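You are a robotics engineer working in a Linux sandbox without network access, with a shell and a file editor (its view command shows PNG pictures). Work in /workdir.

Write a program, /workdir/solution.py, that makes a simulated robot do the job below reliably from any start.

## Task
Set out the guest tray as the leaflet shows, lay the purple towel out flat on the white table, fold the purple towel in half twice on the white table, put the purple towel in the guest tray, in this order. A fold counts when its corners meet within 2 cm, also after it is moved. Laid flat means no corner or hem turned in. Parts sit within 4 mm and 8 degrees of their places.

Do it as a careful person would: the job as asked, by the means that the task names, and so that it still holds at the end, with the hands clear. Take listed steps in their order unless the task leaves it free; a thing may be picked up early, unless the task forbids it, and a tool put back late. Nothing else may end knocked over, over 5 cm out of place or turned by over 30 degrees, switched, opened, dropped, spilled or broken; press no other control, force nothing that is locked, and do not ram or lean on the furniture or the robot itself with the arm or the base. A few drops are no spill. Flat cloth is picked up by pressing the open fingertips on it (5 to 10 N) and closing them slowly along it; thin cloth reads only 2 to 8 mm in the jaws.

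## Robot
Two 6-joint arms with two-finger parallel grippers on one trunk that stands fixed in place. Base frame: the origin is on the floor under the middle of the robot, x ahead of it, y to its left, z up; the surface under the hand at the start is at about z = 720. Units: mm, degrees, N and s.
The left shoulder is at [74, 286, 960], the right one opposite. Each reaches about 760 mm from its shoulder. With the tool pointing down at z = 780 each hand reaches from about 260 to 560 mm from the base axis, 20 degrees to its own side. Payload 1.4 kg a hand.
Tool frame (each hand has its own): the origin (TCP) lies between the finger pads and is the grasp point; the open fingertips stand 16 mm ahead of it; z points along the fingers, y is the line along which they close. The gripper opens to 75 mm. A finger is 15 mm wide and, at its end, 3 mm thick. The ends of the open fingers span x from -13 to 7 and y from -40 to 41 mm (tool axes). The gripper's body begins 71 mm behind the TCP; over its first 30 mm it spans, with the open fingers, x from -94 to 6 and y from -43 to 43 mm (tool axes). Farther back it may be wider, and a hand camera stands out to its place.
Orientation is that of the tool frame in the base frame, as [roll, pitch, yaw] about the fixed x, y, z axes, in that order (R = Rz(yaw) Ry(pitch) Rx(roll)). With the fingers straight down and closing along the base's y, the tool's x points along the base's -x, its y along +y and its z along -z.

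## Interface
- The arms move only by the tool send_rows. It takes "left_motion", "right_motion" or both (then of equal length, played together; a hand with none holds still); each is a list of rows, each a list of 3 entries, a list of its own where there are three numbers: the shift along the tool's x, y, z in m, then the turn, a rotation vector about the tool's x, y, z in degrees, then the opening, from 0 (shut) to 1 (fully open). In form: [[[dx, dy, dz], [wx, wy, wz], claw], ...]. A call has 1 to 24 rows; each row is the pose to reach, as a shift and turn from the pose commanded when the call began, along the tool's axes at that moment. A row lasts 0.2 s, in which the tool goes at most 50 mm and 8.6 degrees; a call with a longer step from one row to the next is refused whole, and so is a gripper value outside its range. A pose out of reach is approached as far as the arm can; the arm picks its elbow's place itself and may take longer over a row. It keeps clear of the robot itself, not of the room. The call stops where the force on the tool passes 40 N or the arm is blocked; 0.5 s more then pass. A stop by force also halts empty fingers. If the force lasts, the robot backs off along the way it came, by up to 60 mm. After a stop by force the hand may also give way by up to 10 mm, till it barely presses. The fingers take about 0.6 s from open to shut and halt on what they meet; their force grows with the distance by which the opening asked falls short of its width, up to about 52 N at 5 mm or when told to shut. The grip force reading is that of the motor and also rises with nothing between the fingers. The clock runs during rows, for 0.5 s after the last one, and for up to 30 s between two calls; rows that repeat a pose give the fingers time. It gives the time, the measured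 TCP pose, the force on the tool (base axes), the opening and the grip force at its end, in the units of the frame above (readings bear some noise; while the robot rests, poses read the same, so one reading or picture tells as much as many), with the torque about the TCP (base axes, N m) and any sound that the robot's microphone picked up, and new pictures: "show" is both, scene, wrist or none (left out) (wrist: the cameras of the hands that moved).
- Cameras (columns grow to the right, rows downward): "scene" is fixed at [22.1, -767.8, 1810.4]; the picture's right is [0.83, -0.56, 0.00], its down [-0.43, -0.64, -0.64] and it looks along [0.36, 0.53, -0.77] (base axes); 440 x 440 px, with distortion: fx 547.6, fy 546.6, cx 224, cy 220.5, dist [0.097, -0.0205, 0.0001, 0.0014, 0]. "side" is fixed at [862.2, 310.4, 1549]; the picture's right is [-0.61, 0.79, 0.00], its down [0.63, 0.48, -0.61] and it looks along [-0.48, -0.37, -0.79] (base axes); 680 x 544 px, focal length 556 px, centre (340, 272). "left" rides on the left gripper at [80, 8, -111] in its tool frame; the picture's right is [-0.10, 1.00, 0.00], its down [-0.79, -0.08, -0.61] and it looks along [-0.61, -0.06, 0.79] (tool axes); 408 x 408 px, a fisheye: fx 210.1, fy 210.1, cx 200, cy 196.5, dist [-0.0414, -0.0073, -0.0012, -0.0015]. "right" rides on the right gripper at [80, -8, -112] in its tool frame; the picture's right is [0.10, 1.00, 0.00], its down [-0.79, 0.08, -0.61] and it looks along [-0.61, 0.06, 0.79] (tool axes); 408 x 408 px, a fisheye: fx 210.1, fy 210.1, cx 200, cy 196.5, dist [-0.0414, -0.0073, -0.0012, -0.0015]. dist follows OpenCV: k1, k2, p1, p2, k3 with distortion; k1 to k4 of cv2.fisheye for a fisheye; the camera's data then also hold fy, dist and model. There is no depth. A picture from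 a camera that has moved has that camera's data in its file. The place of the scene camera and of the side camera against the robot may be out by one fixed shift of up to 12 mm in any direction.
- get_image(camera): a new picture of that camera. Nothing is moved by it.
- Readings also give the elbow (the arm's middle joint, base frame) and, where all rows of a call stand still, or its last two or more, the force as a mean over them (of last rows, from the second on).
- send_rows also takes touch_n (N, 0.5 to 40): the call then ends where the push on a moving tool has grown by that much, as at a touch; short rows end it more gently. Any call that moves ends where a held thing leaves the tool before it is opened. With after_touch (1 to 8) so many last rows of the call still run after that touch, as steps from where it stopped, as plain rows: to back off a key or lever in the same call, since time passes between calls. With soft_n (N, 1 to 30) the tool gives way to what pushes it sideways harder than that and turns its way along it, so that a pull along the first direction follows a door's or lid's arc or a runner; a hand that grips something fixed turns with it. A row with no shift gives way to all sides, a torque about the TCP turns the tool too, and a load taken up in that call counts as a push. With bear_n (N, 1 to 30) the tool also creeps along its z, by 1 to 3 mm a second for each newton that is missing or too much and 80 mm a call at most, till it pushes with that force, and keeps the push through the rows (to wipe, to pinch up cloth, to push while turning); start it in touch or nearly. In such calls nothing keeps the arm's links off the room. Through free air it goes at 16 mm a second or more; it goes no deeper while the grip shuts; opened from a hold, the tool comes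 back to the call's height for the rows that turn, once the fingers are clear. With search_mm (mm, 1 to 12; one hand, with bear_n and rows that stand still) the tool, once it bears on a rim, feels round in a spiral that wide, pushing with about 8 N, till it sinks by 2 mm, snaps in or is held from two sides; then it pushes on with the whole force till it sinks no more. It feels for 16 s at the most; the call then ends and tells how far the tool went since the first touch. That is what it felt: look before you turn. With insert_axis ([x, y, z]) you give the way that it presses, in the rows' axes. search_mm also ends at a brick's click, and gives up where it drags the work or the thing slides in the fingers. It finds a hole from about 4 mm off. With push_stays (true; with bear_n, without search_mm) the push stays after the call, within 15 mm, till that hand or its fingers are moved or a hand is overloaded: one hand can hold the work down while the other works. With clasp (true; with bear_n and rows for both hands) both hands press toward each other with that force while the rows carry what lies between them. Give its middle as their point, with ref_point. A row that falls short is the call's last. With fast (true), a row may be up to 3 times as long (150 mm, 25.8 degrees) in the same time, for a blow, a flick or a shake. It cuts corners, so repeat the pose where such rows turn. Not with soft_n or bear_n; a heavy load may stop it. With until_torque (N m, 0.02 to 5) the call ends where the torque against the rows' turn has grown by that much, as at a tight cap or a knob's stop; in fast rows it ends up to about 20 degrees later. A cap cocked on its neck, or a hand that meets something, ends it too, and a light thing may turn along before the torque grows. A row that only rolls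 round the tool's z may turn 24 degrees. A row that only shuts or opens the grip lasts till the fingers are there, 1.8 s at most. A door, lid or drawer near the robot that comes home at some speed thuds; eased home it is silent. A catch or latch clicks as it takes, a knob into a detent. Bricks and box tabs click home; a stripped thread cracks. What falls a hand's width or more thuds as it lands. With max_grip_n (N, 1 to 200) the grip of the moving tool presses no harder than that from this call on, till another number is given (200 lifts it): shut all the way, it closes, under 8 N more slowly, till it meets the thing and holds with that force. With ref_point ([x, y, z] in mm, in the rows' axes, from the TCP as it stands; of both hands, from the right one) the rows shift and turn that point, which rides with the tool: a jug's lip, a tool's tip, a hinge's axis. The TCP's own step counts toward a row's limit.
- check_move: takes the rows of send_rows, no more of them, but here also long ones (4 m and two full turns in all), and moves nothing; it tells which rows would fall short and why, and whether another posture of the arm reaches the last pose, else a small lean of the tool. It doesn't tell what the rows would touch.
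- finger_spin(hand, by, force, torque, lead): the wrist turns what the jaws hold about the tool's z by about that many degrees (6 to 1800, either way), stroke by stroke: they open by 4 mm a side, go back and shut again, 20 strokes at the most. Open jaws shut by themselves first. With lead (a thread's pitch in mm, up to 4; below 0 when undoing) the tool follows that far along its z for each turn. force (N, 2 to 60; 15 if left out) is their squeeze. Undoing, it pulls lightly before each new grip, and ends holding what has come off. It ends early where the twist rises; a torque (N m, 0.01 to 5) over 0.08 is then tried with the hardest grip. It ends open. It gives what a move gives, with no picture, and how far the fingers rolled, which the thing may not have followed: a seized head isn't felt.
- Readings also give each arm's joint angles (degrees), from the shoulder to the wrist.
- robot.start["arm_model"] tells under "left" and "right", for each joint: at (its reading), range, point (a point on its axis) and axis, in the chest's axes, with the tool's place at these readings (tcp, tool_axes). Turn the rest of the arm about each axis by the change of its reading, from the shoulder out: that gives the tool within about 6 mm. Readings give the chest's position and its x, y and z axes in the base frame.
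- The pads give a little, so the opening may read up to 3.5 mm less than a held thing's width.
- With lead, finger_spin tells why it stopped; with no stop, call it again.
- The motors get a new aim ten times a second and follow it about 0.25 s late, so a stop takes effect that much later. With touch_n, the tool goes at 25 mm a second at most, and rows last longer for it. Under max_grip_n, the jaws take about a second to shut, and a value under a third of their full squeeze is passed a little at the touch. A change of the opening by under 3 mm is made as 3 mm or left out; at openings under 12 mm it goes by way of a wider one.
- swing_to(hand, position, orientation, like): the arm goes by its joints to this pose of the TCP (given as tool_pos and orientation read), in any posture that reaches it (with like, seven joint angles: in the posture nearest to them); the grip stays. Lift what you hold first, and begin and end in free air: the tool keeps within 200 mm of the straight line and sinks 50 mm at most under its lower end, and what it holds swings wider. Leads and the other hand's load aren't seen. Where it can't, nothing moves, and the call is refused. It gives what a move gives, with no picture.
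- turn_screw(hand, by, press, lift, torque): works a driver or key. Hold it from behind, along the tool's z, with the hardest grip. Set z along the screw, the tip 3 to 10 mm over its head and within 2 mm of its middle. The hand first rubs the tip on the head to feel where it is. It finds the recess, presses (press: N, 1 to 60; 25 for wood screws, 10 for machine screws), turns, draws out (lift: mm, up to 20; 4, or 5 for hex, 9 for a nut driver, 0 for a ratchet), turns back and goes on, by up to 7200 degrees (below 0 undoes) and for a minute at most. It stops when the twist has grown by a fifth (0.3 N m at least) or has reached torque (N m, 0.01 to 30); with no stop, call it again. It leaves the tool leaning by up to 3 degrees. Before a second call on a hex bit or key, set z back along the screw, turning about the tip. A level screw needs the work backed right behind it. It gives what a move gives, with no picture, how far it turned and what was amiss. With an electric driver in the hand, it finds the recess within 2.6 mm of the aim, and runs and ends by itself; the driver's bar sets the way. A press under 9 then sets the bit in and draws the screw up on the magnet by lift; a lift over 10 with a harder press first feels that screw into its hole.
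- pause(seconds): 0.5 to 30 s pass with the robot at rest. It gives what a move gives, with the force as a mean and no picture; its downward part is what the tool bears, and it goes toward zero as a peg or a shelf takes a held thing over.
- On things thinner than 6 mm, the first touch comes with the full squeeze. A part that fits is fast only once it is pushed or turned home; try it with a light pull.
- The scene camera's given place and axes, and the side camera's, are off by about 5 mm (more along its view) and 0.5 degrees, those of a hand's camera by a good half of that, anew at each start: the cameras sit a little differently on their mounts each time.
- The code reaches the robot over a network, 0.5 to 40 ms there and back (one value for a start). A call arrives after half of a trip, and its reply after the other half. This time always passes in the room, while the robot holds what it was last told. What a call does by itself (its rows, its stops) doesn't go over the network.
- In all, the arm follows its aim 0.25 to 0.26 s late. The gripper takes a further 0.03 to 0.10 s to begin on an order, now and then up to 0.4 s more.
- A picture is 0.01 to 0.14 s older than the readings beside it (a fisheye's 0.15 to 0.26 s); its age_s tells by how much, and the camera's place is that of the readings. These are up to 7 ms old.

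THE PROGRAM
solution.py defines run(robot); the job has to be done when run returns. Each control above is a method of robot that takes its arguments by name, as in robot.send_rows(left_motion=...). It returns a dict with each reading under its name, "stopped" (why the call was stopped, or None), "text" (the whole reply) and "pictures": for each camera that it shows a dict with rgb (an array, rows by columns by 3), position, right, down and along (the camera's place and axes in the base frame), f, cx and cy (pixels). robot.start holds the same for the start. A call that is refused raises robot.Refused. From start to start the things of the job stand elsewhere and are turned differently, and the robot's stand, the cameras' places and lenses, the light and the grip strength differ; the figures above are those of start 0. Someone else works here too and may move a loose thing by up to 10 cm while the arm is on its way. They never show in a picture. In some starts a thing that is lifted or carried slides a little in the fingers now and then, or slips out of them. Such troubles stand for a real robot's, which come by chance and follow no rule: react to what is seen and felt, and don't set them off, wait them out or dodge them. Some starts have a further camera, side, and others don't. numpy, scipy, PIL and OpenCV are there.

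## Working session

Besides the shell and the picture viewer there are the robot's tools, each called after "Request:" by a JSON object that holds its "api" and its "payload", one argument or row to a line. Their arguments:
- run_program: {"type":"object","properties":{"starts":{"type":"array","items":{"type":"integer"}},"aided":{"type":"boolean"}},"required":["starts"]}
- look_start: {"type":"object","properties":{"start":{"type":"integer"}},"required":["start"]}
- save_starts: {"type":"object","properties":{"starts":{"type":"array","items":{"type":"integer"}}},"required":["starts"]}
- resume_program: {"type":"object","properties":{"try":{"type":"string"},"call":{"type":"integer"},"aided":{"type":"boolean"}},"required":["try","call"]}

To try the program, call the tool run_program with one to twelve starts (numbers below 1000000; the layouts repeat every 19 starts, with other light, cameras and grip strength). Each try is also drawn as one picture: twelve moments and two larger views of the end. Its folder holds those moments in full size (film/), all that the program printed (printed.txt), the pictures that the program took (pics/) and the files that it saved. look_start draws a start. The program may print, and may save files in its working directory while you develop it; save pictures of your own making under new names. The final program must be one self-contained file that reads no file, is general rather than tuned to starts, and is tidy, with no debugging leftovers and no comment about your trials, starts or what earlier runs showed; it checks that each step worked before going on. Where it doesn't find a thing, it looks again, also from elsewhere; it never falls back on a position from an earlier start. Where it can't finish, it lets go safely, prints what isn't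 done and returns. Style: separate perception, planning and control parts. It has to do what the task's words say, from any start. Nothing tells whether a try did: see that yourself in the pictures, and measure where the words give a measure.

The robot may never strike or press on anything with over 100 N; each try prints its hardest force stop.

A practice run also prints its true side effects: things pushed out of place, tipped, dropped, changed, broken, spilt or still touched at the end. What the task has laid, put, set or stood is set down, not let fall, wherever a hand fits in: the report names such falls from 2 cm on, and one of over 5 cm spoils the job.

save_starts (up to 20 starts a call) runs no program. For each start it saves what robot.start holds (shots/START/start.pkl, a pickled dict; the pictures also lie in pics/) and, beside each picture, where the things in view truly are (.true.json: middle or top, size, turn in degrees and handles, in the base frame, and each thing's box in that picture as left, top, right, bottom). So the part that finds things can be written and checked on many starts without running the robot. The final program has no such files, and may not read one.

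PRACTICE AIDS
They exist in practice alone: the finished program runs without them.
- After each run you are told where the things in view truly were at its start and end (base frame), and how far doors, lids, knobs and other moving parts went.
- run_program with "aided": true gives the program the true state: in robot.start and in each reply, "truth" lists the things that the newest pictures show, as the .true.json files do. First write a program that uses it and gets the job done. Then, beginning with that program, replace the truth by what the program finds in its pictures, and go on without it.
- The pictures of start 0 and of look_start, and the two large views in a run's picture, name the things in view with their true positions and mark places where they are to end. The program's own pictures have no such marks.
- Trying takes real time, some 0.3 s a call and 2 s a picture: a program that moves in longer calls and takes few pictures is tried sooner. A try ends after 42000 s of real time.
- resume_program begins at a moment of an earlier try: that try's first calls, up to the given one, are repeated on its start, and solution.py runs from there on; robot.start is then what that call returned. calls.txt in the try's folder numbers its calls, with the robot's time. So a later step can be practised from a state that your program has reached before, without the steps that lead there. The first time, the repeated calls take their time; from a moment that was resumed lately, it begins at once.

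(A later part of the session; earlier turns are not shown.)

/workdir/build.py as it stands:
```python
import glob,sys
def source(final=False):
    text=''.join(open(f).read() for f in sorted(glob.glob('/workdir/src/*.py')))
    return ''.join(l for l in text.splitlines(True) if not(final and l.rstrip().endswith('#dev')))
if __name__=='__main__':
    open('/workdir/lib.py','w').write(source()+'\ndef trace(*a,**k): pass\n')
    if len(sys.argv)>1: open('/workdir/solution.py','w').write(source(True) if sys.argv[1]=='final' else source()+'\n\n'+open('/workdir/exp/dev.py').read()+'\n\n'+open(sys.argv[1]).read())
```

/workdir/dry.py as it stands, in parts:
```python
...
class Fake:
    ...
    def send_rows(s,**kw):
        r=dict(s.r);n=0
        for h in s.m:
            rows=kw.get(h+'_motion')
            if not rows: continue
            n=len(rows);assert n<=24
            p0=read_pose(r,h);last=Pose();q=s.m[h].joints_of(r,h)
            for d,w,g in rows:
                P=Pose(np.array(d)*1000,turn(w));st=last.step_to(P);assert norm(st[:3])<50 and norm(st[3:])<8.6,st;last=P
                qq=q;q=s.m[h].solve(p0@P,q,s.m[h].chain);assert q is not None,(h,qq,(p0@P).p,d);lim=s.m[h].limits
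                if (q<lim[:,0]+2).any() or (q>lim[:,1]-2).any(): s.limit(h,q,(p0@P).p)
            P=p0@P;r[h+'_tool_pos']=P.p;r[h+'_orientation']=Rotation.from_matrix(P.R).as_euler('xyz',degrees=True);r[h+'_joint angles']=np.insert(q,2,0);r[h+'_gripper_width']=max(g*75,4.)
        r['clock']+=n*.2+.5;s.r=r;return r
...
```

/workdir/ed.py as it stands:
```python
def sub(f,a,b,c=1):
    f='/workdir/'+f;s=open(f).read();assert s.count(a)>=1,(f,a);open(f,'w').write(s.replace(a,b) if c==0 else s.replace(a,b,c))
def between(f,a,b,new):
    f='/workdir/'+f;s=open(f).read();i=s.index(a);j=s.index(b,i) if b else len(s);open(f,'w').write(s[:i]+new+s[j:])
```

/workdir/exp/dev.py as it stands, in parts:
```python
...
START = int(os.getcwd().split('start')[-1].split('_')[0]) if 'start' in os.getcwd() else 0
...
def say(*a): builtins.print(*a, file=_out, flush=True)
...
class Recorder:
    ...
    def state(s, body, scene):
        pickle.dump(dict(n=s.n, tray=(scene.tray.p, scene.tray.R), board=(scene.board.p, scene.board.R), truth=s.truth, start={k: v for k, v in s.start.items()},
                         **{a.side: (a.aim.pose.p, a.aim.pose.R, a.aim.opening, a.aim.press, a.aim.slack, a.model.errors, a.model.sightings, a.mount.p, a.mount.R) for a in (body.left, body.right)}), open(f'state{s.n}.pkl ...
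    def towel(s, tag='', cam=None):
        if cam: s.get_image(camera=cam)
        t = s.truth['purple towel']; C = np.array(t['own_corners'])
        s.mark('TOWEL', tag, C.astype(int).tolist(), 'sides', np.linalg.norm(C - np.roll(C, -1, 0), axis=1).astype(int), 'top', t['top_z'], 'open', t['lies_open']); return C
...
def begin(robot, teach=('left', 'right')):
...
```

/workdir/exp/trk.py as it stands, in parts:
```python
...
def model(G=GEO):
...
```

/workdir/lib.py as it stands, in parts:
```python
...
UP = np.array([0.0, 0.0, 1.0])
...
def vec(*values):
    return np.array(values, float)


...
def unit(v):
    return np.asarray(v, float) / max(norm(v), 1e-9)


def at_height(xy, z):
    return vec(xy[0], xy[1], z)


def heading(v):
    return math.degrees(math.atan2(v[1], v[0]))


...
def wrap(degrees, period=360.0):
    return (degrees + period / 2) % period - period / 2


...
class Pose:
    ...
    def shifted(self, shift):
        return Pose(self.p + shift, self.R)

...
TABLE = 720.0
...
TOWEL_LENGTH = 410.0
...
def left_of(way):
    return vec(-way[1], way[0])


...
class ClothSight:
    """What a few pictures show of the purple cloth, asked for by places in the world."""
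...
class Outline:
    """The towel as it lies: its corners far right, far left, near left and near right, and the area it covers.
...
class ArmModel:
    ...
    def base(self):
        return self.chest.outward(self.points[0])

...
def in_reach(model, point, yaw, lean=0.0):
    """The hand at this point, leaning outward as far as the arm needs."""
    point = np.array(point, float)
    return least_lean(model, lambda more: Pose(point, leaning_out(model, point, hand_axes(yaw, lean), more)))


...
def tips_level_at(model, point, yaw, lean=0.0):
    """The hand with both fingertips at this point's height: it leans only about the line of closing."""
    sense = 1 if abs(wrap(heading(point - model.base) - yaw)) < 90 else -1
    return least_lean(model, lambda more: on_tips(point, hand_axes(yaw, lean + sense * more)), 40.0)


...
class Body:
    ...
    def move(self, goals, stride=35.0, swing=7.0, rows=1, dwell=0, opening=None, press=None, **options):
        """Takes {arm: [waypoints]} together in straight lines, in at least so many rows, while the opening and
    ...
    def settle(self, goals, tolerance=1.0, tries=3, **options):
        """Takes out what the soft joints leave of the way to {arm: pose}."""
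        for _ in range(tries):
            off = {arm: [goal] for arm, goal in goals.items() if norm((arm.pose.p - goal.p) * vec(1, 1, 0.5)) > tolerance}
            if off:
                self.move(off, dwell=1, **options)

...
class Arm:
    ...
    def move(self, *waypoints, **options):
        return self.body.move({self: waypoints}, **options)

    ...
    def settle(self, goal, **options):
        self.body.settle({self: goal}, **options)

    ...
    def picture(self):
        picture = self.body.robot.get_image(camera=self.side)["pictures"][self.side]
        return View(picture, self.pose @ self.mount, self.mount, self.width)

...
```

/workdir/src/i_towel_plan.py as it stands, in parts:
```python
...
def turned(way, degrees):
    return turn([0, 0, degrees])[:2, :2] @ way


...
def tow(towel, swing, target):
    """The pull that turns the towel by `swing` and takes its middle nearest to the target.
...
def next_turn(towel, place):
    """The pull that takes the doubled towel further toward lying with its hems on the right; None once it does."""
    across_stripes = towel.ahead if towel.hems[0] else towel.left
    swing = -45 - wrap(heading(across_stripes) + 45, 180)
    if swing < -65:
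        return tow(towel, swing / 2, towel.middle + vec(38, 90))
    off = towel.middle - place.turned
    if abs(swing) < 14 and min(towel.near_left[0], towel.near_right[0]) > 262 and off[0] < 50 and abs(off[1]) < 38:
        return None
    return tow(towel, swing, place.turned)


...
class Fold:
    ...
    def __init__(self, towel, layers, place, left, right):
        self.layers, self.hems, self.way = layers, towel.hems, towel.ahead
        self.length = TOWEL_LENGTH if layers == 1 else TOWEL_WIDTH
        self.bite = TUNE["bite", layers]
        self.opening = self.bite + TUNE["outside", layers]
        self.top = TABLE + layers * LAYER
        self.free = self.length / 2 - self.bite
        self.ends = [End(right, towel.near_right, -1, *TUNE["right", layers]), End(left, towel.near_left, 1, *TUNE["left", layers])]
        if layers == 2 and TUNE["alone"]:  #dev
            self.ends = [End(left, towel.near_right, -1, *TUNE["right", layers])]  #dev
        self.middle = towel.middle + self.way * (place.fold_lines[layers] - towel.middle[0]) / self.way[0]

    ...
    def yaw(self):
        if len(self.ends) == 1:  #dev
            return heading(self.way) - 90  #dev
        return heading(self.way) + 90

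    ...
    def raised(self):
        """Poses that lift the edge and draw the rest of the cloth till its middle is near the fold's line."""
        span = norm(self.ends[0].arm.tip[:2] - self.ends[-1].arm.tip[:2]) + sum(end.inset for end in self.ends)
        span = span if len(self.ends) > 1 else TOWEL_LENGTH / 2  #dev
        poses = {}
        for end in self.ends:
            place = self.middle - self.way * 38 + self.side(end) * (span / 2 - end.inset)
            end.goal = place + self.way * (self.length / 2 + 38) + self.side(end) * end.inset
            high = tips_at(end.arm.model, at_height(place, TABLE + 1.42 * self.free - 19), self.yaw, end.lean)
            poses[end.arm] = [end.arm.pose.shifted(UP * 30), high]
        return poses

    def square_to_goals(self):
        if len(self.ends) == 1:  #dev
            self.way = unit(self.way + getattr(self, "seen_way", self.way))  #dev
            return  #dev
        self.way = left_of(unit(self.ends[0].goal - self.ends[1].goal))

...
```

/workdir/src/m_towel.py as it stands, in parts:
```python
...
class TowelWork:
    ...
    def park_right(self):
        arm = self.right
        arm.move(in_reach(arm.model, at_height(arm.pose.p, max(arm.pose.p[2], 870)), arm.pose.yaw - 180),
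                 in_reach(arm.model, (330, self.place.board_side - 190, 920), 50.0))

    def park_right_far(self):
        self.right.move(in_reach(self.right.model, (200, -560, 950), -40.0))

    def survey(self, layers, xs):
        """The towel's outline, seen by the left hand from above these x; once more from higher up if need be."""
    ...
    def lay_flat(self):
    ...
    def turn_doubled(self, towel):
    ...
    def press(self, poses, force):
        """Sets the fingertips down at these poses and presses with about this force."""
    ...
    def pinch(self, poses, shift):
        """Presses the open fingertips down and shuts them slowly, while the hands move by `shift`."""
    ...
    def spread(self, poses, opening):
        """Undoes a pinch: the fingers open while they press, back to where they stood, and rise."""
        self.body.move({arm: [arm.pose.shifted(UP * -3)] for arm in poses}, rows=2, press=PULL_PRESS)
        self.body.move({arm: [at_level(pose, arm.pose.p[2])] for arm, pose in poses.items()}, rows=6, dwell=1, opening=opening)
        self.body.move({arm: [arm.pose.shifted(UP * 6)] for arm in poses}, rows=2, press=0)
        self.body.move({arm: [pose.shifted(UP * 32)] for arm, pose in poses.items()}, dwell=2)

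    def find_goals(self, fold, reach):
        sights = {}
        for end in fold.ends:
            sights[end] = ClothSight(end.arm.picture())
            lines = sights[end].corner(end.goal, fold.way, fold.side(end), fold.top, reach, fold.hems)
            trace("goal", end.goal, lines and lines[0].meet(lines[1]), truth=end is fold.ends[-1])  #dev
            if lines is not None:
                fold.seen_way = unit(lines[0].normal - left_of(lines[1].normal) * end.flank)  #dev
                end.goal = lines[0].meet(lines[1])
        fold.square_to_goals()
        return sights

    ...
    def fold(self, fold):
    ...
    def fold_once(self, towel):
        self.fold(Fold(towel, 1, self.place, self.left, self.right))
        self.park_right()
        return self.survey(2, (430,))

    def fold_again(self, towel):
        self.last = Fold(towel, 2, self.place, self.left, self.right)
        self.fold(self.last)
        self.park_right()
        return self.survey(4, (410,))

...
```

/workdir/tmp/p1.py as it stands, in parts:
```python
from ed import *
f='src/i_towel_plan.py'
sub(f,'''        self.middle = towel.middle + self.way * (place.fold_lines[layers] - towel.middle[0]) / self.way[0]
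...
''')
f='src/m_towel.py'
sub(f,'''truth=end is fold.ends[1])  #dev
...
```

View /workdir/tmp/a.png

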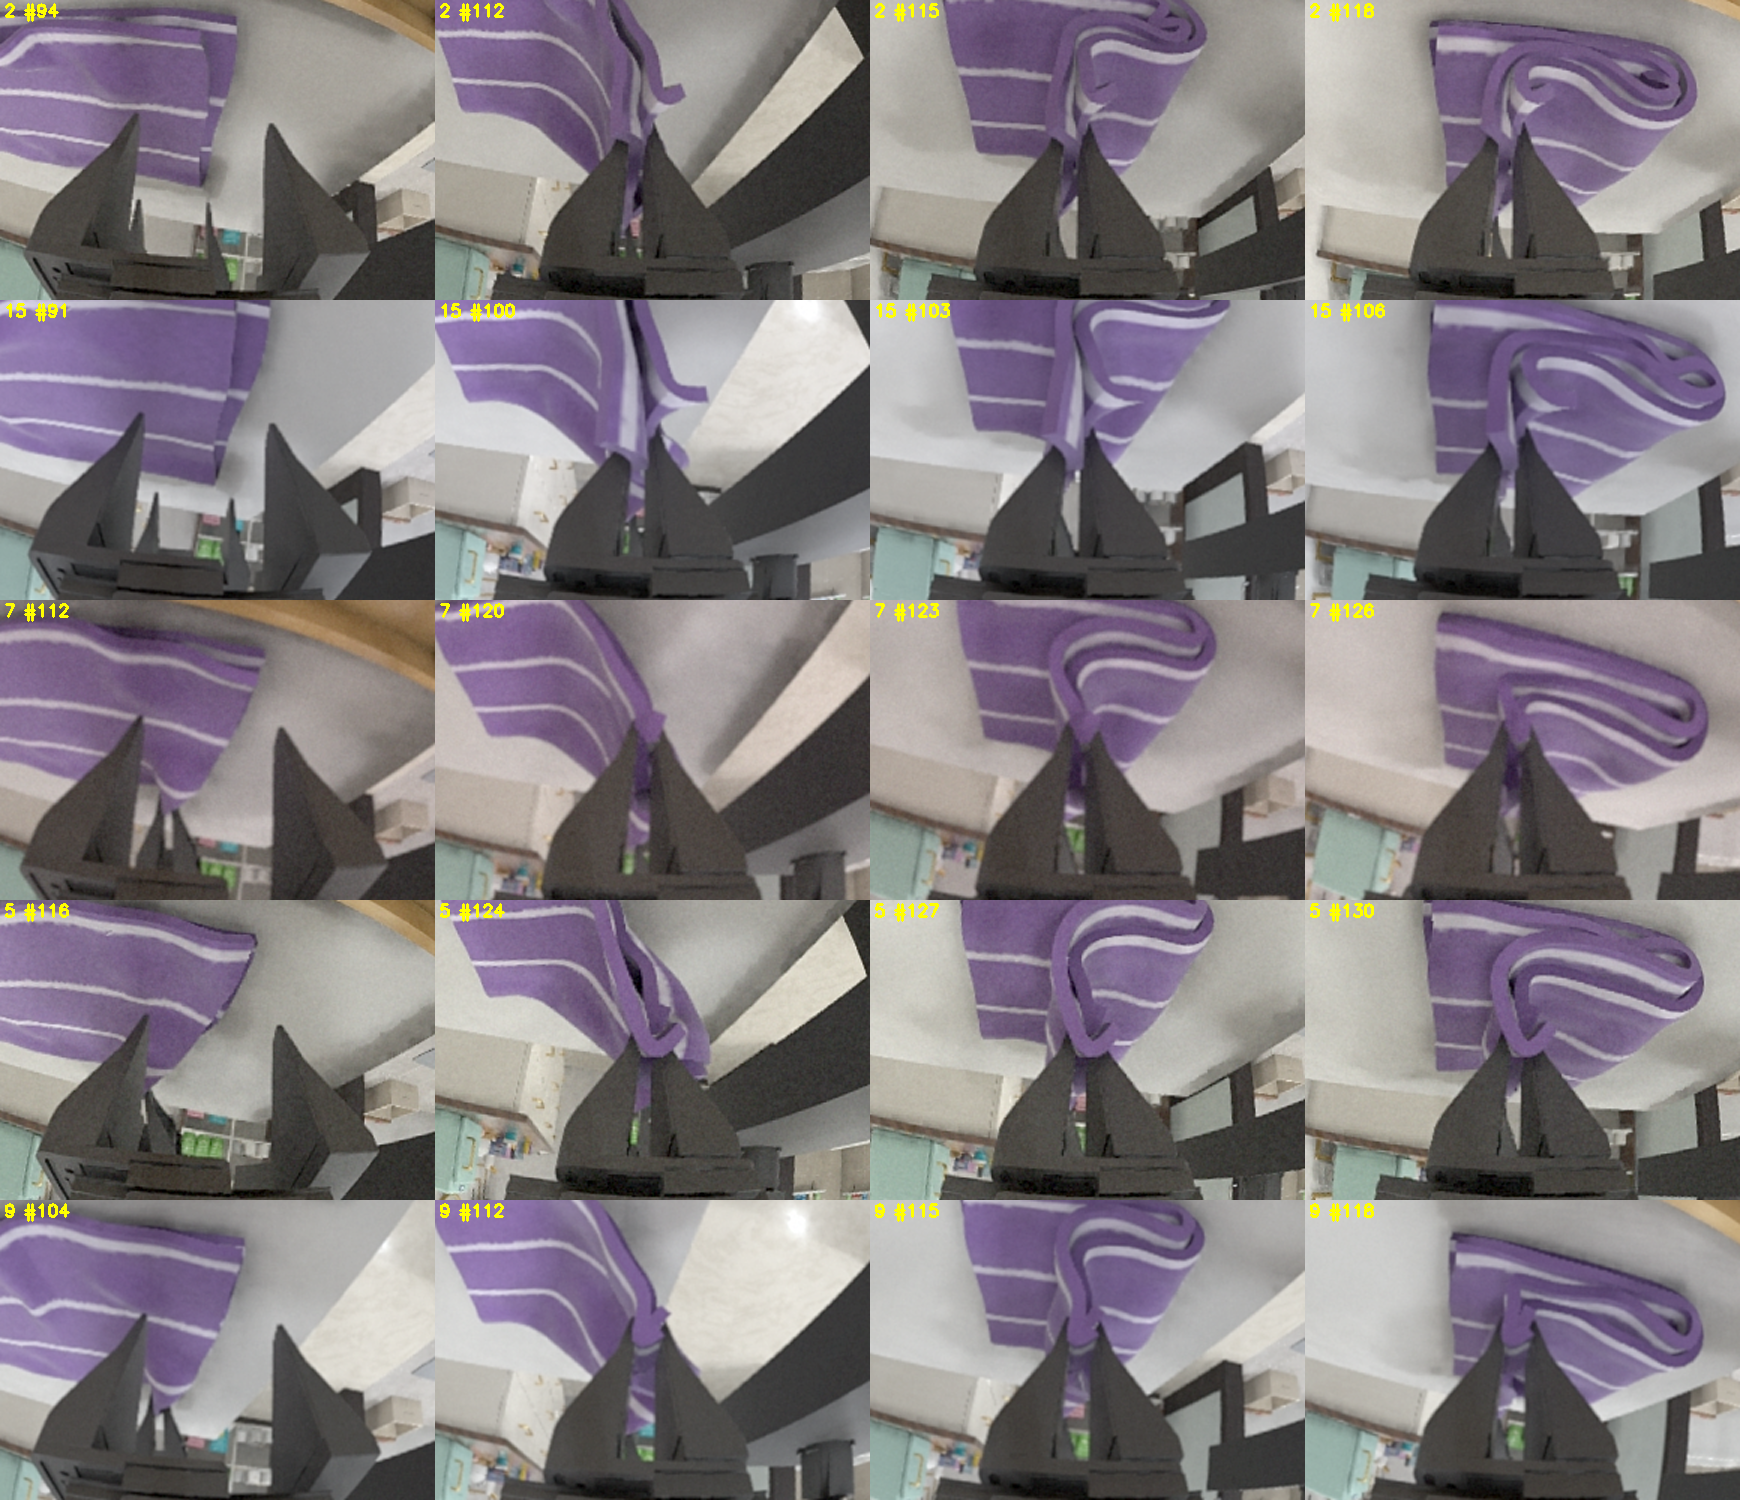

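```bash
cd /workdir
python - <<'EOF'
from ed import *
f='src/i_towel_plan.py'
between(f,'        if layers == 2 and TUNE["alone"]','        self.middle = towel.middle + self.way','')
sub(f,'        span = span if len(self.ends) > 1 else TOWEL_LENGTH / 2  #dev\n','')
between(f,'        if len(self.ends) == 1:  #dev\n            self.way','        self.way = left_of(unit(self.ends[0]','')
between(f,'        if len(self.ends) == 1:  #dev\n            return heading','        return heading(self.way) + 90','')
sub(f,'''    swing = -45 - wrap(heading(across_stripes) + 45, 180)
    if swing < -65:
        return tow(towel, swing / 2, towel.middle + vec(38, 90))
''','''    swing = 45 * TUNE["sense"] - wrap(heading(across_stripes) - 45 * TUNE["sense"], 180)
    if abs(swing) > 65:
        return tow(towel, swing / 2, towel.middle + vec(38 if swing < 0 else -5, 90))
''')
sub(f,'off[0] < 50 and','off[0] < (50 if TUNE["sense"] < 0 else 70) and')
f='src/m_towel.py'
sub(f,'                fold.seen_way = unit(lines[0].normal - left_of(lines[1].normal) * end.flank)  #dev\n','')
sub(f,'2: 6.2,','2: 5.0,')
EOF
cat > exp/e20.py <<'EOF'
#        sense carry
TABLEV={2:(1,'A'),3:(1,'B'),7:(1,'C'),9:(1,'D'),16:(1,'E'),0:(1,'F'),
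 5:(1,'D'),15:(-1,'A'),1:(-1,'B'),12:(-1,'C'),17:(-1,'D'),18:(-1,'F')}
v=TABLEV.get(START%19,TABLEV[2]);M=v[0]>0
TUNE={("on",1):14,("on",2):12,("low",1):14,("low",2):14,"sweep":(22,15),('bite',1):30,('bite',2):44,('outside',1):18,('outside',2):18,'tail':20,'across':10,'drag':8,('stripe',1):7,('stripe',-1):0,'sense':v[0],
 ('right',1):(0,30,7 if M else 21),('left',1):(0,20,-11 if M else 2),('right',2):(30,18,0) if M else (25,26,-4),('left',2):(-15,24,0) if M else (-20,26,0),
 ('back',1,1):0,('back',1,-1):0,('back',2,-1):2 if M else 4,('back',2,1):2 if M else 0,('tip',-1):38,('tip',1):37,('tilt',1):0,('tilt',2):5}
# closing along v?, u0, v0 (pinch middle from the corner), lift, drag u, drag v
CARRY={'A':(1,100,55,100,0,50),'B':(1,60,55,140,80,35),'C':(1,100,67,90,0,0),'D':(0,55,32,190,150,15),'E':(0,148,58,190,-175,0),'F':(1,100,108,130,0,-85)}
def trial(w,t,rec,k):
    L=w.left;across,u0,v0,lift,du,dv=CARRY[v[1]]
    U,V=t.left*v[0],t.ahead;corner=t.far_left if M else t.far_right
    grip=corner-U*u0-V*v0;close=V if across else U
    out=heading(grip-L.model.base[:2]);yaw=wrap(heading(close)+90-out,180)+out
    pose=tips_level_at(L.model,at_height(grip,TABLE+8),yaw,0)
    L.move(pose.shifted(UP*100),pose.shifted(UP*34),opening=75,dwell=1);L.settle(pose.shifted(UP*34),tolerance=2.0,tries=1)
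    globals()['PINCH_PRESS']=(8.0,12.0,10.0)[k]
    for n in range(3):
        w.pinch({L:pose},vec(0,0))
        if L.width>13.5: break
        w.spread({L:pose},75);L.picture();rec.towel('MISS')
    else: return
    L.picture();rec.towel('HELD')
    low=L.pose;D=at_height(U*du+V*dv,0)
    def at(s,h): return in_reach(L.model,low.p-D*s+UP*h,yaw)
    L.move(low.shifted(UP*20),at(.5,.6*lift),at(1,lift),stride=24,dwell=2);L.picture();rec.towel('HUNG')
    L.move(at(1,lift*.8),at(.62,lift*.55),at(.25,lift*.27),low.shifted(UP*8),stride=16,dwell=1);L.picture();rec.towel('DOWN')
    w.press({L:pose},4.0)
    w.spread({L:pose},75)
def experiment(robot):
    rec,body,scene,L,R=begin(robot)
    w=TowelWork(body,scene)
    if rec.fake:
        C=[np.array(rec.truth['purple towel']['own_corners'])[:,:2]];p=w.place
        def rect(c,hx,hy,h=0,hems=(True,False)): return Outline([np.array(c)+turned(vec(a*hx,b*hy),h) for a,b in((1,-1),(1,1),(-1,1),(-1,-1))],1,hems)
        seq=[Outline(C[0],1,(True,False)),rect((p.near+205,p.middle),205,135),rect((394,p.middle),102,135),rect((389 if M else 432,p.middle+90),102,135,43*v[0]),rect(p.turned+vec(50*M,0),135,102,4,(False,True))]+[rect((392,p.turned[1]),68,102,0,(False,True))]*5
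        if C[0][:2,0].mean()<p.far-30: seq.insert(1,rect((p.far-120,p.middle),120,135))
        globals()['find_towel']=lambda *a:seq.pop(0)
        ClothSight.corner=ClothSight.edge=ClothSight.stripe=lambda *a,**k:None;scene.look=lambda a:a.picture()
    say('variant',v,'yb',w.place.board_side)
    w.park_right()
    t=w.lay_flat();rec.towel('FLAT')
    t=w.fold_once(t);rec.towel('FOLD1')
    t=w.turn_doubled(t);rec.towel('TURNED');rec.state(body,scene)
    t=w.fold_again(t);rec.towel('FOLD2');rec.state(body,scene)
    w.park_right_far()
    for k in range(3):
        trial(w,t,rec,k);t=w.survey(4,(410,));rec.towel('AGAIN')
EOF
sed -i "s/max(g\*75,4.)/max(g*75,15.)/" dry.py
python build.py exp/e20.py && python dry.py 2 3 7 9 16 0 5 15 1 12 17 18 2>&1 | grep -E "=====|CRASH|LIMIT.*left|Error|AGAIN" | cut -c1-150 | awk '/AGAIN/{n++; if(n%3) next} {print}' | cut -c1-100 | head -60
```

```text
===== 2
#160 t=228 w=3 TOWEL AGAIN [[618, 57, 727], [711, 312, 723], [489, 411, 725], [426, 160, 723]] sides
===== 3
#160 t=234 w=3 TOWEL AGAIN [[630, -70, 727], [698, 193, 723], [467, 269, 725], [429, 14, 723]] sides
===== 7
#171 t=244 w=4 TOWEL AGAIN [[498, 149, 727], [612, 396, 723], [398, 512, 725], [316, 268, 723]] side
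===== 9
   LIMIT 6 left [26. 56. 43. 69. 93. 32.] [504.  62. 885.]
#160 t=227 w=4 TOWEL AGAIN [[662, 192, 727], [714, 458, 723], [479, 522, 725], [456, 265, 723]] side
===== 16
#171 t=244 w=4 TOWEL AGAIN [[638, 160, 727], [647, 431, 723], [405, 456, 725], [424, 199, 723]] side
===== 0
#160 t=232 w=4 TOWEL AGAIN [[713, 147, 727], [669, 414, 723], [427, 391, 725], [495, 143, 723]] side
===== 5
   LIMIT 6 left [47. 54. 43. 76. 92. 84.] [380. -98. 901.]
#171 t=241 w=4 TOWEL AGAIN [[549, -11, 727], [681, 226, 723], [477, 358, 725], [376, 121, 723]] side
===== 15
   LIMIT 6 left [43. 55. 43. 67. 91. 80.] [431. -98. 902.]
#160 t=230 w=4 TOWEL AGAIN [[658, 8, 727], [719, 272, 723], [486, 343, 725], [455, 87, 723]] sides [
===== 1
#171 t=250 w=5 TOWEL AGAIN [[581, 96, 727], [695, 342, 723], [482, 459, 725], [399, 215, 723]] sides
===== 12
#171 t=243 w=5 TOWEL AGAIN [[585, 42, 727], [668, 300, 723], [442, 391, 725], [389, 138, 723]] sides
===== 17
#171 t=243 w=4 TOWEL AGAIN [[576, -3, 727], [712, 232, 723], [511, 368, 725], [406, 132, 723]] sides
===== 18
#171 t=247 w=4 TOWEL AGAIN [[573, 177, 727], [598, 447, 723], [358, 486, 725], [362, 228, 723]] side
```

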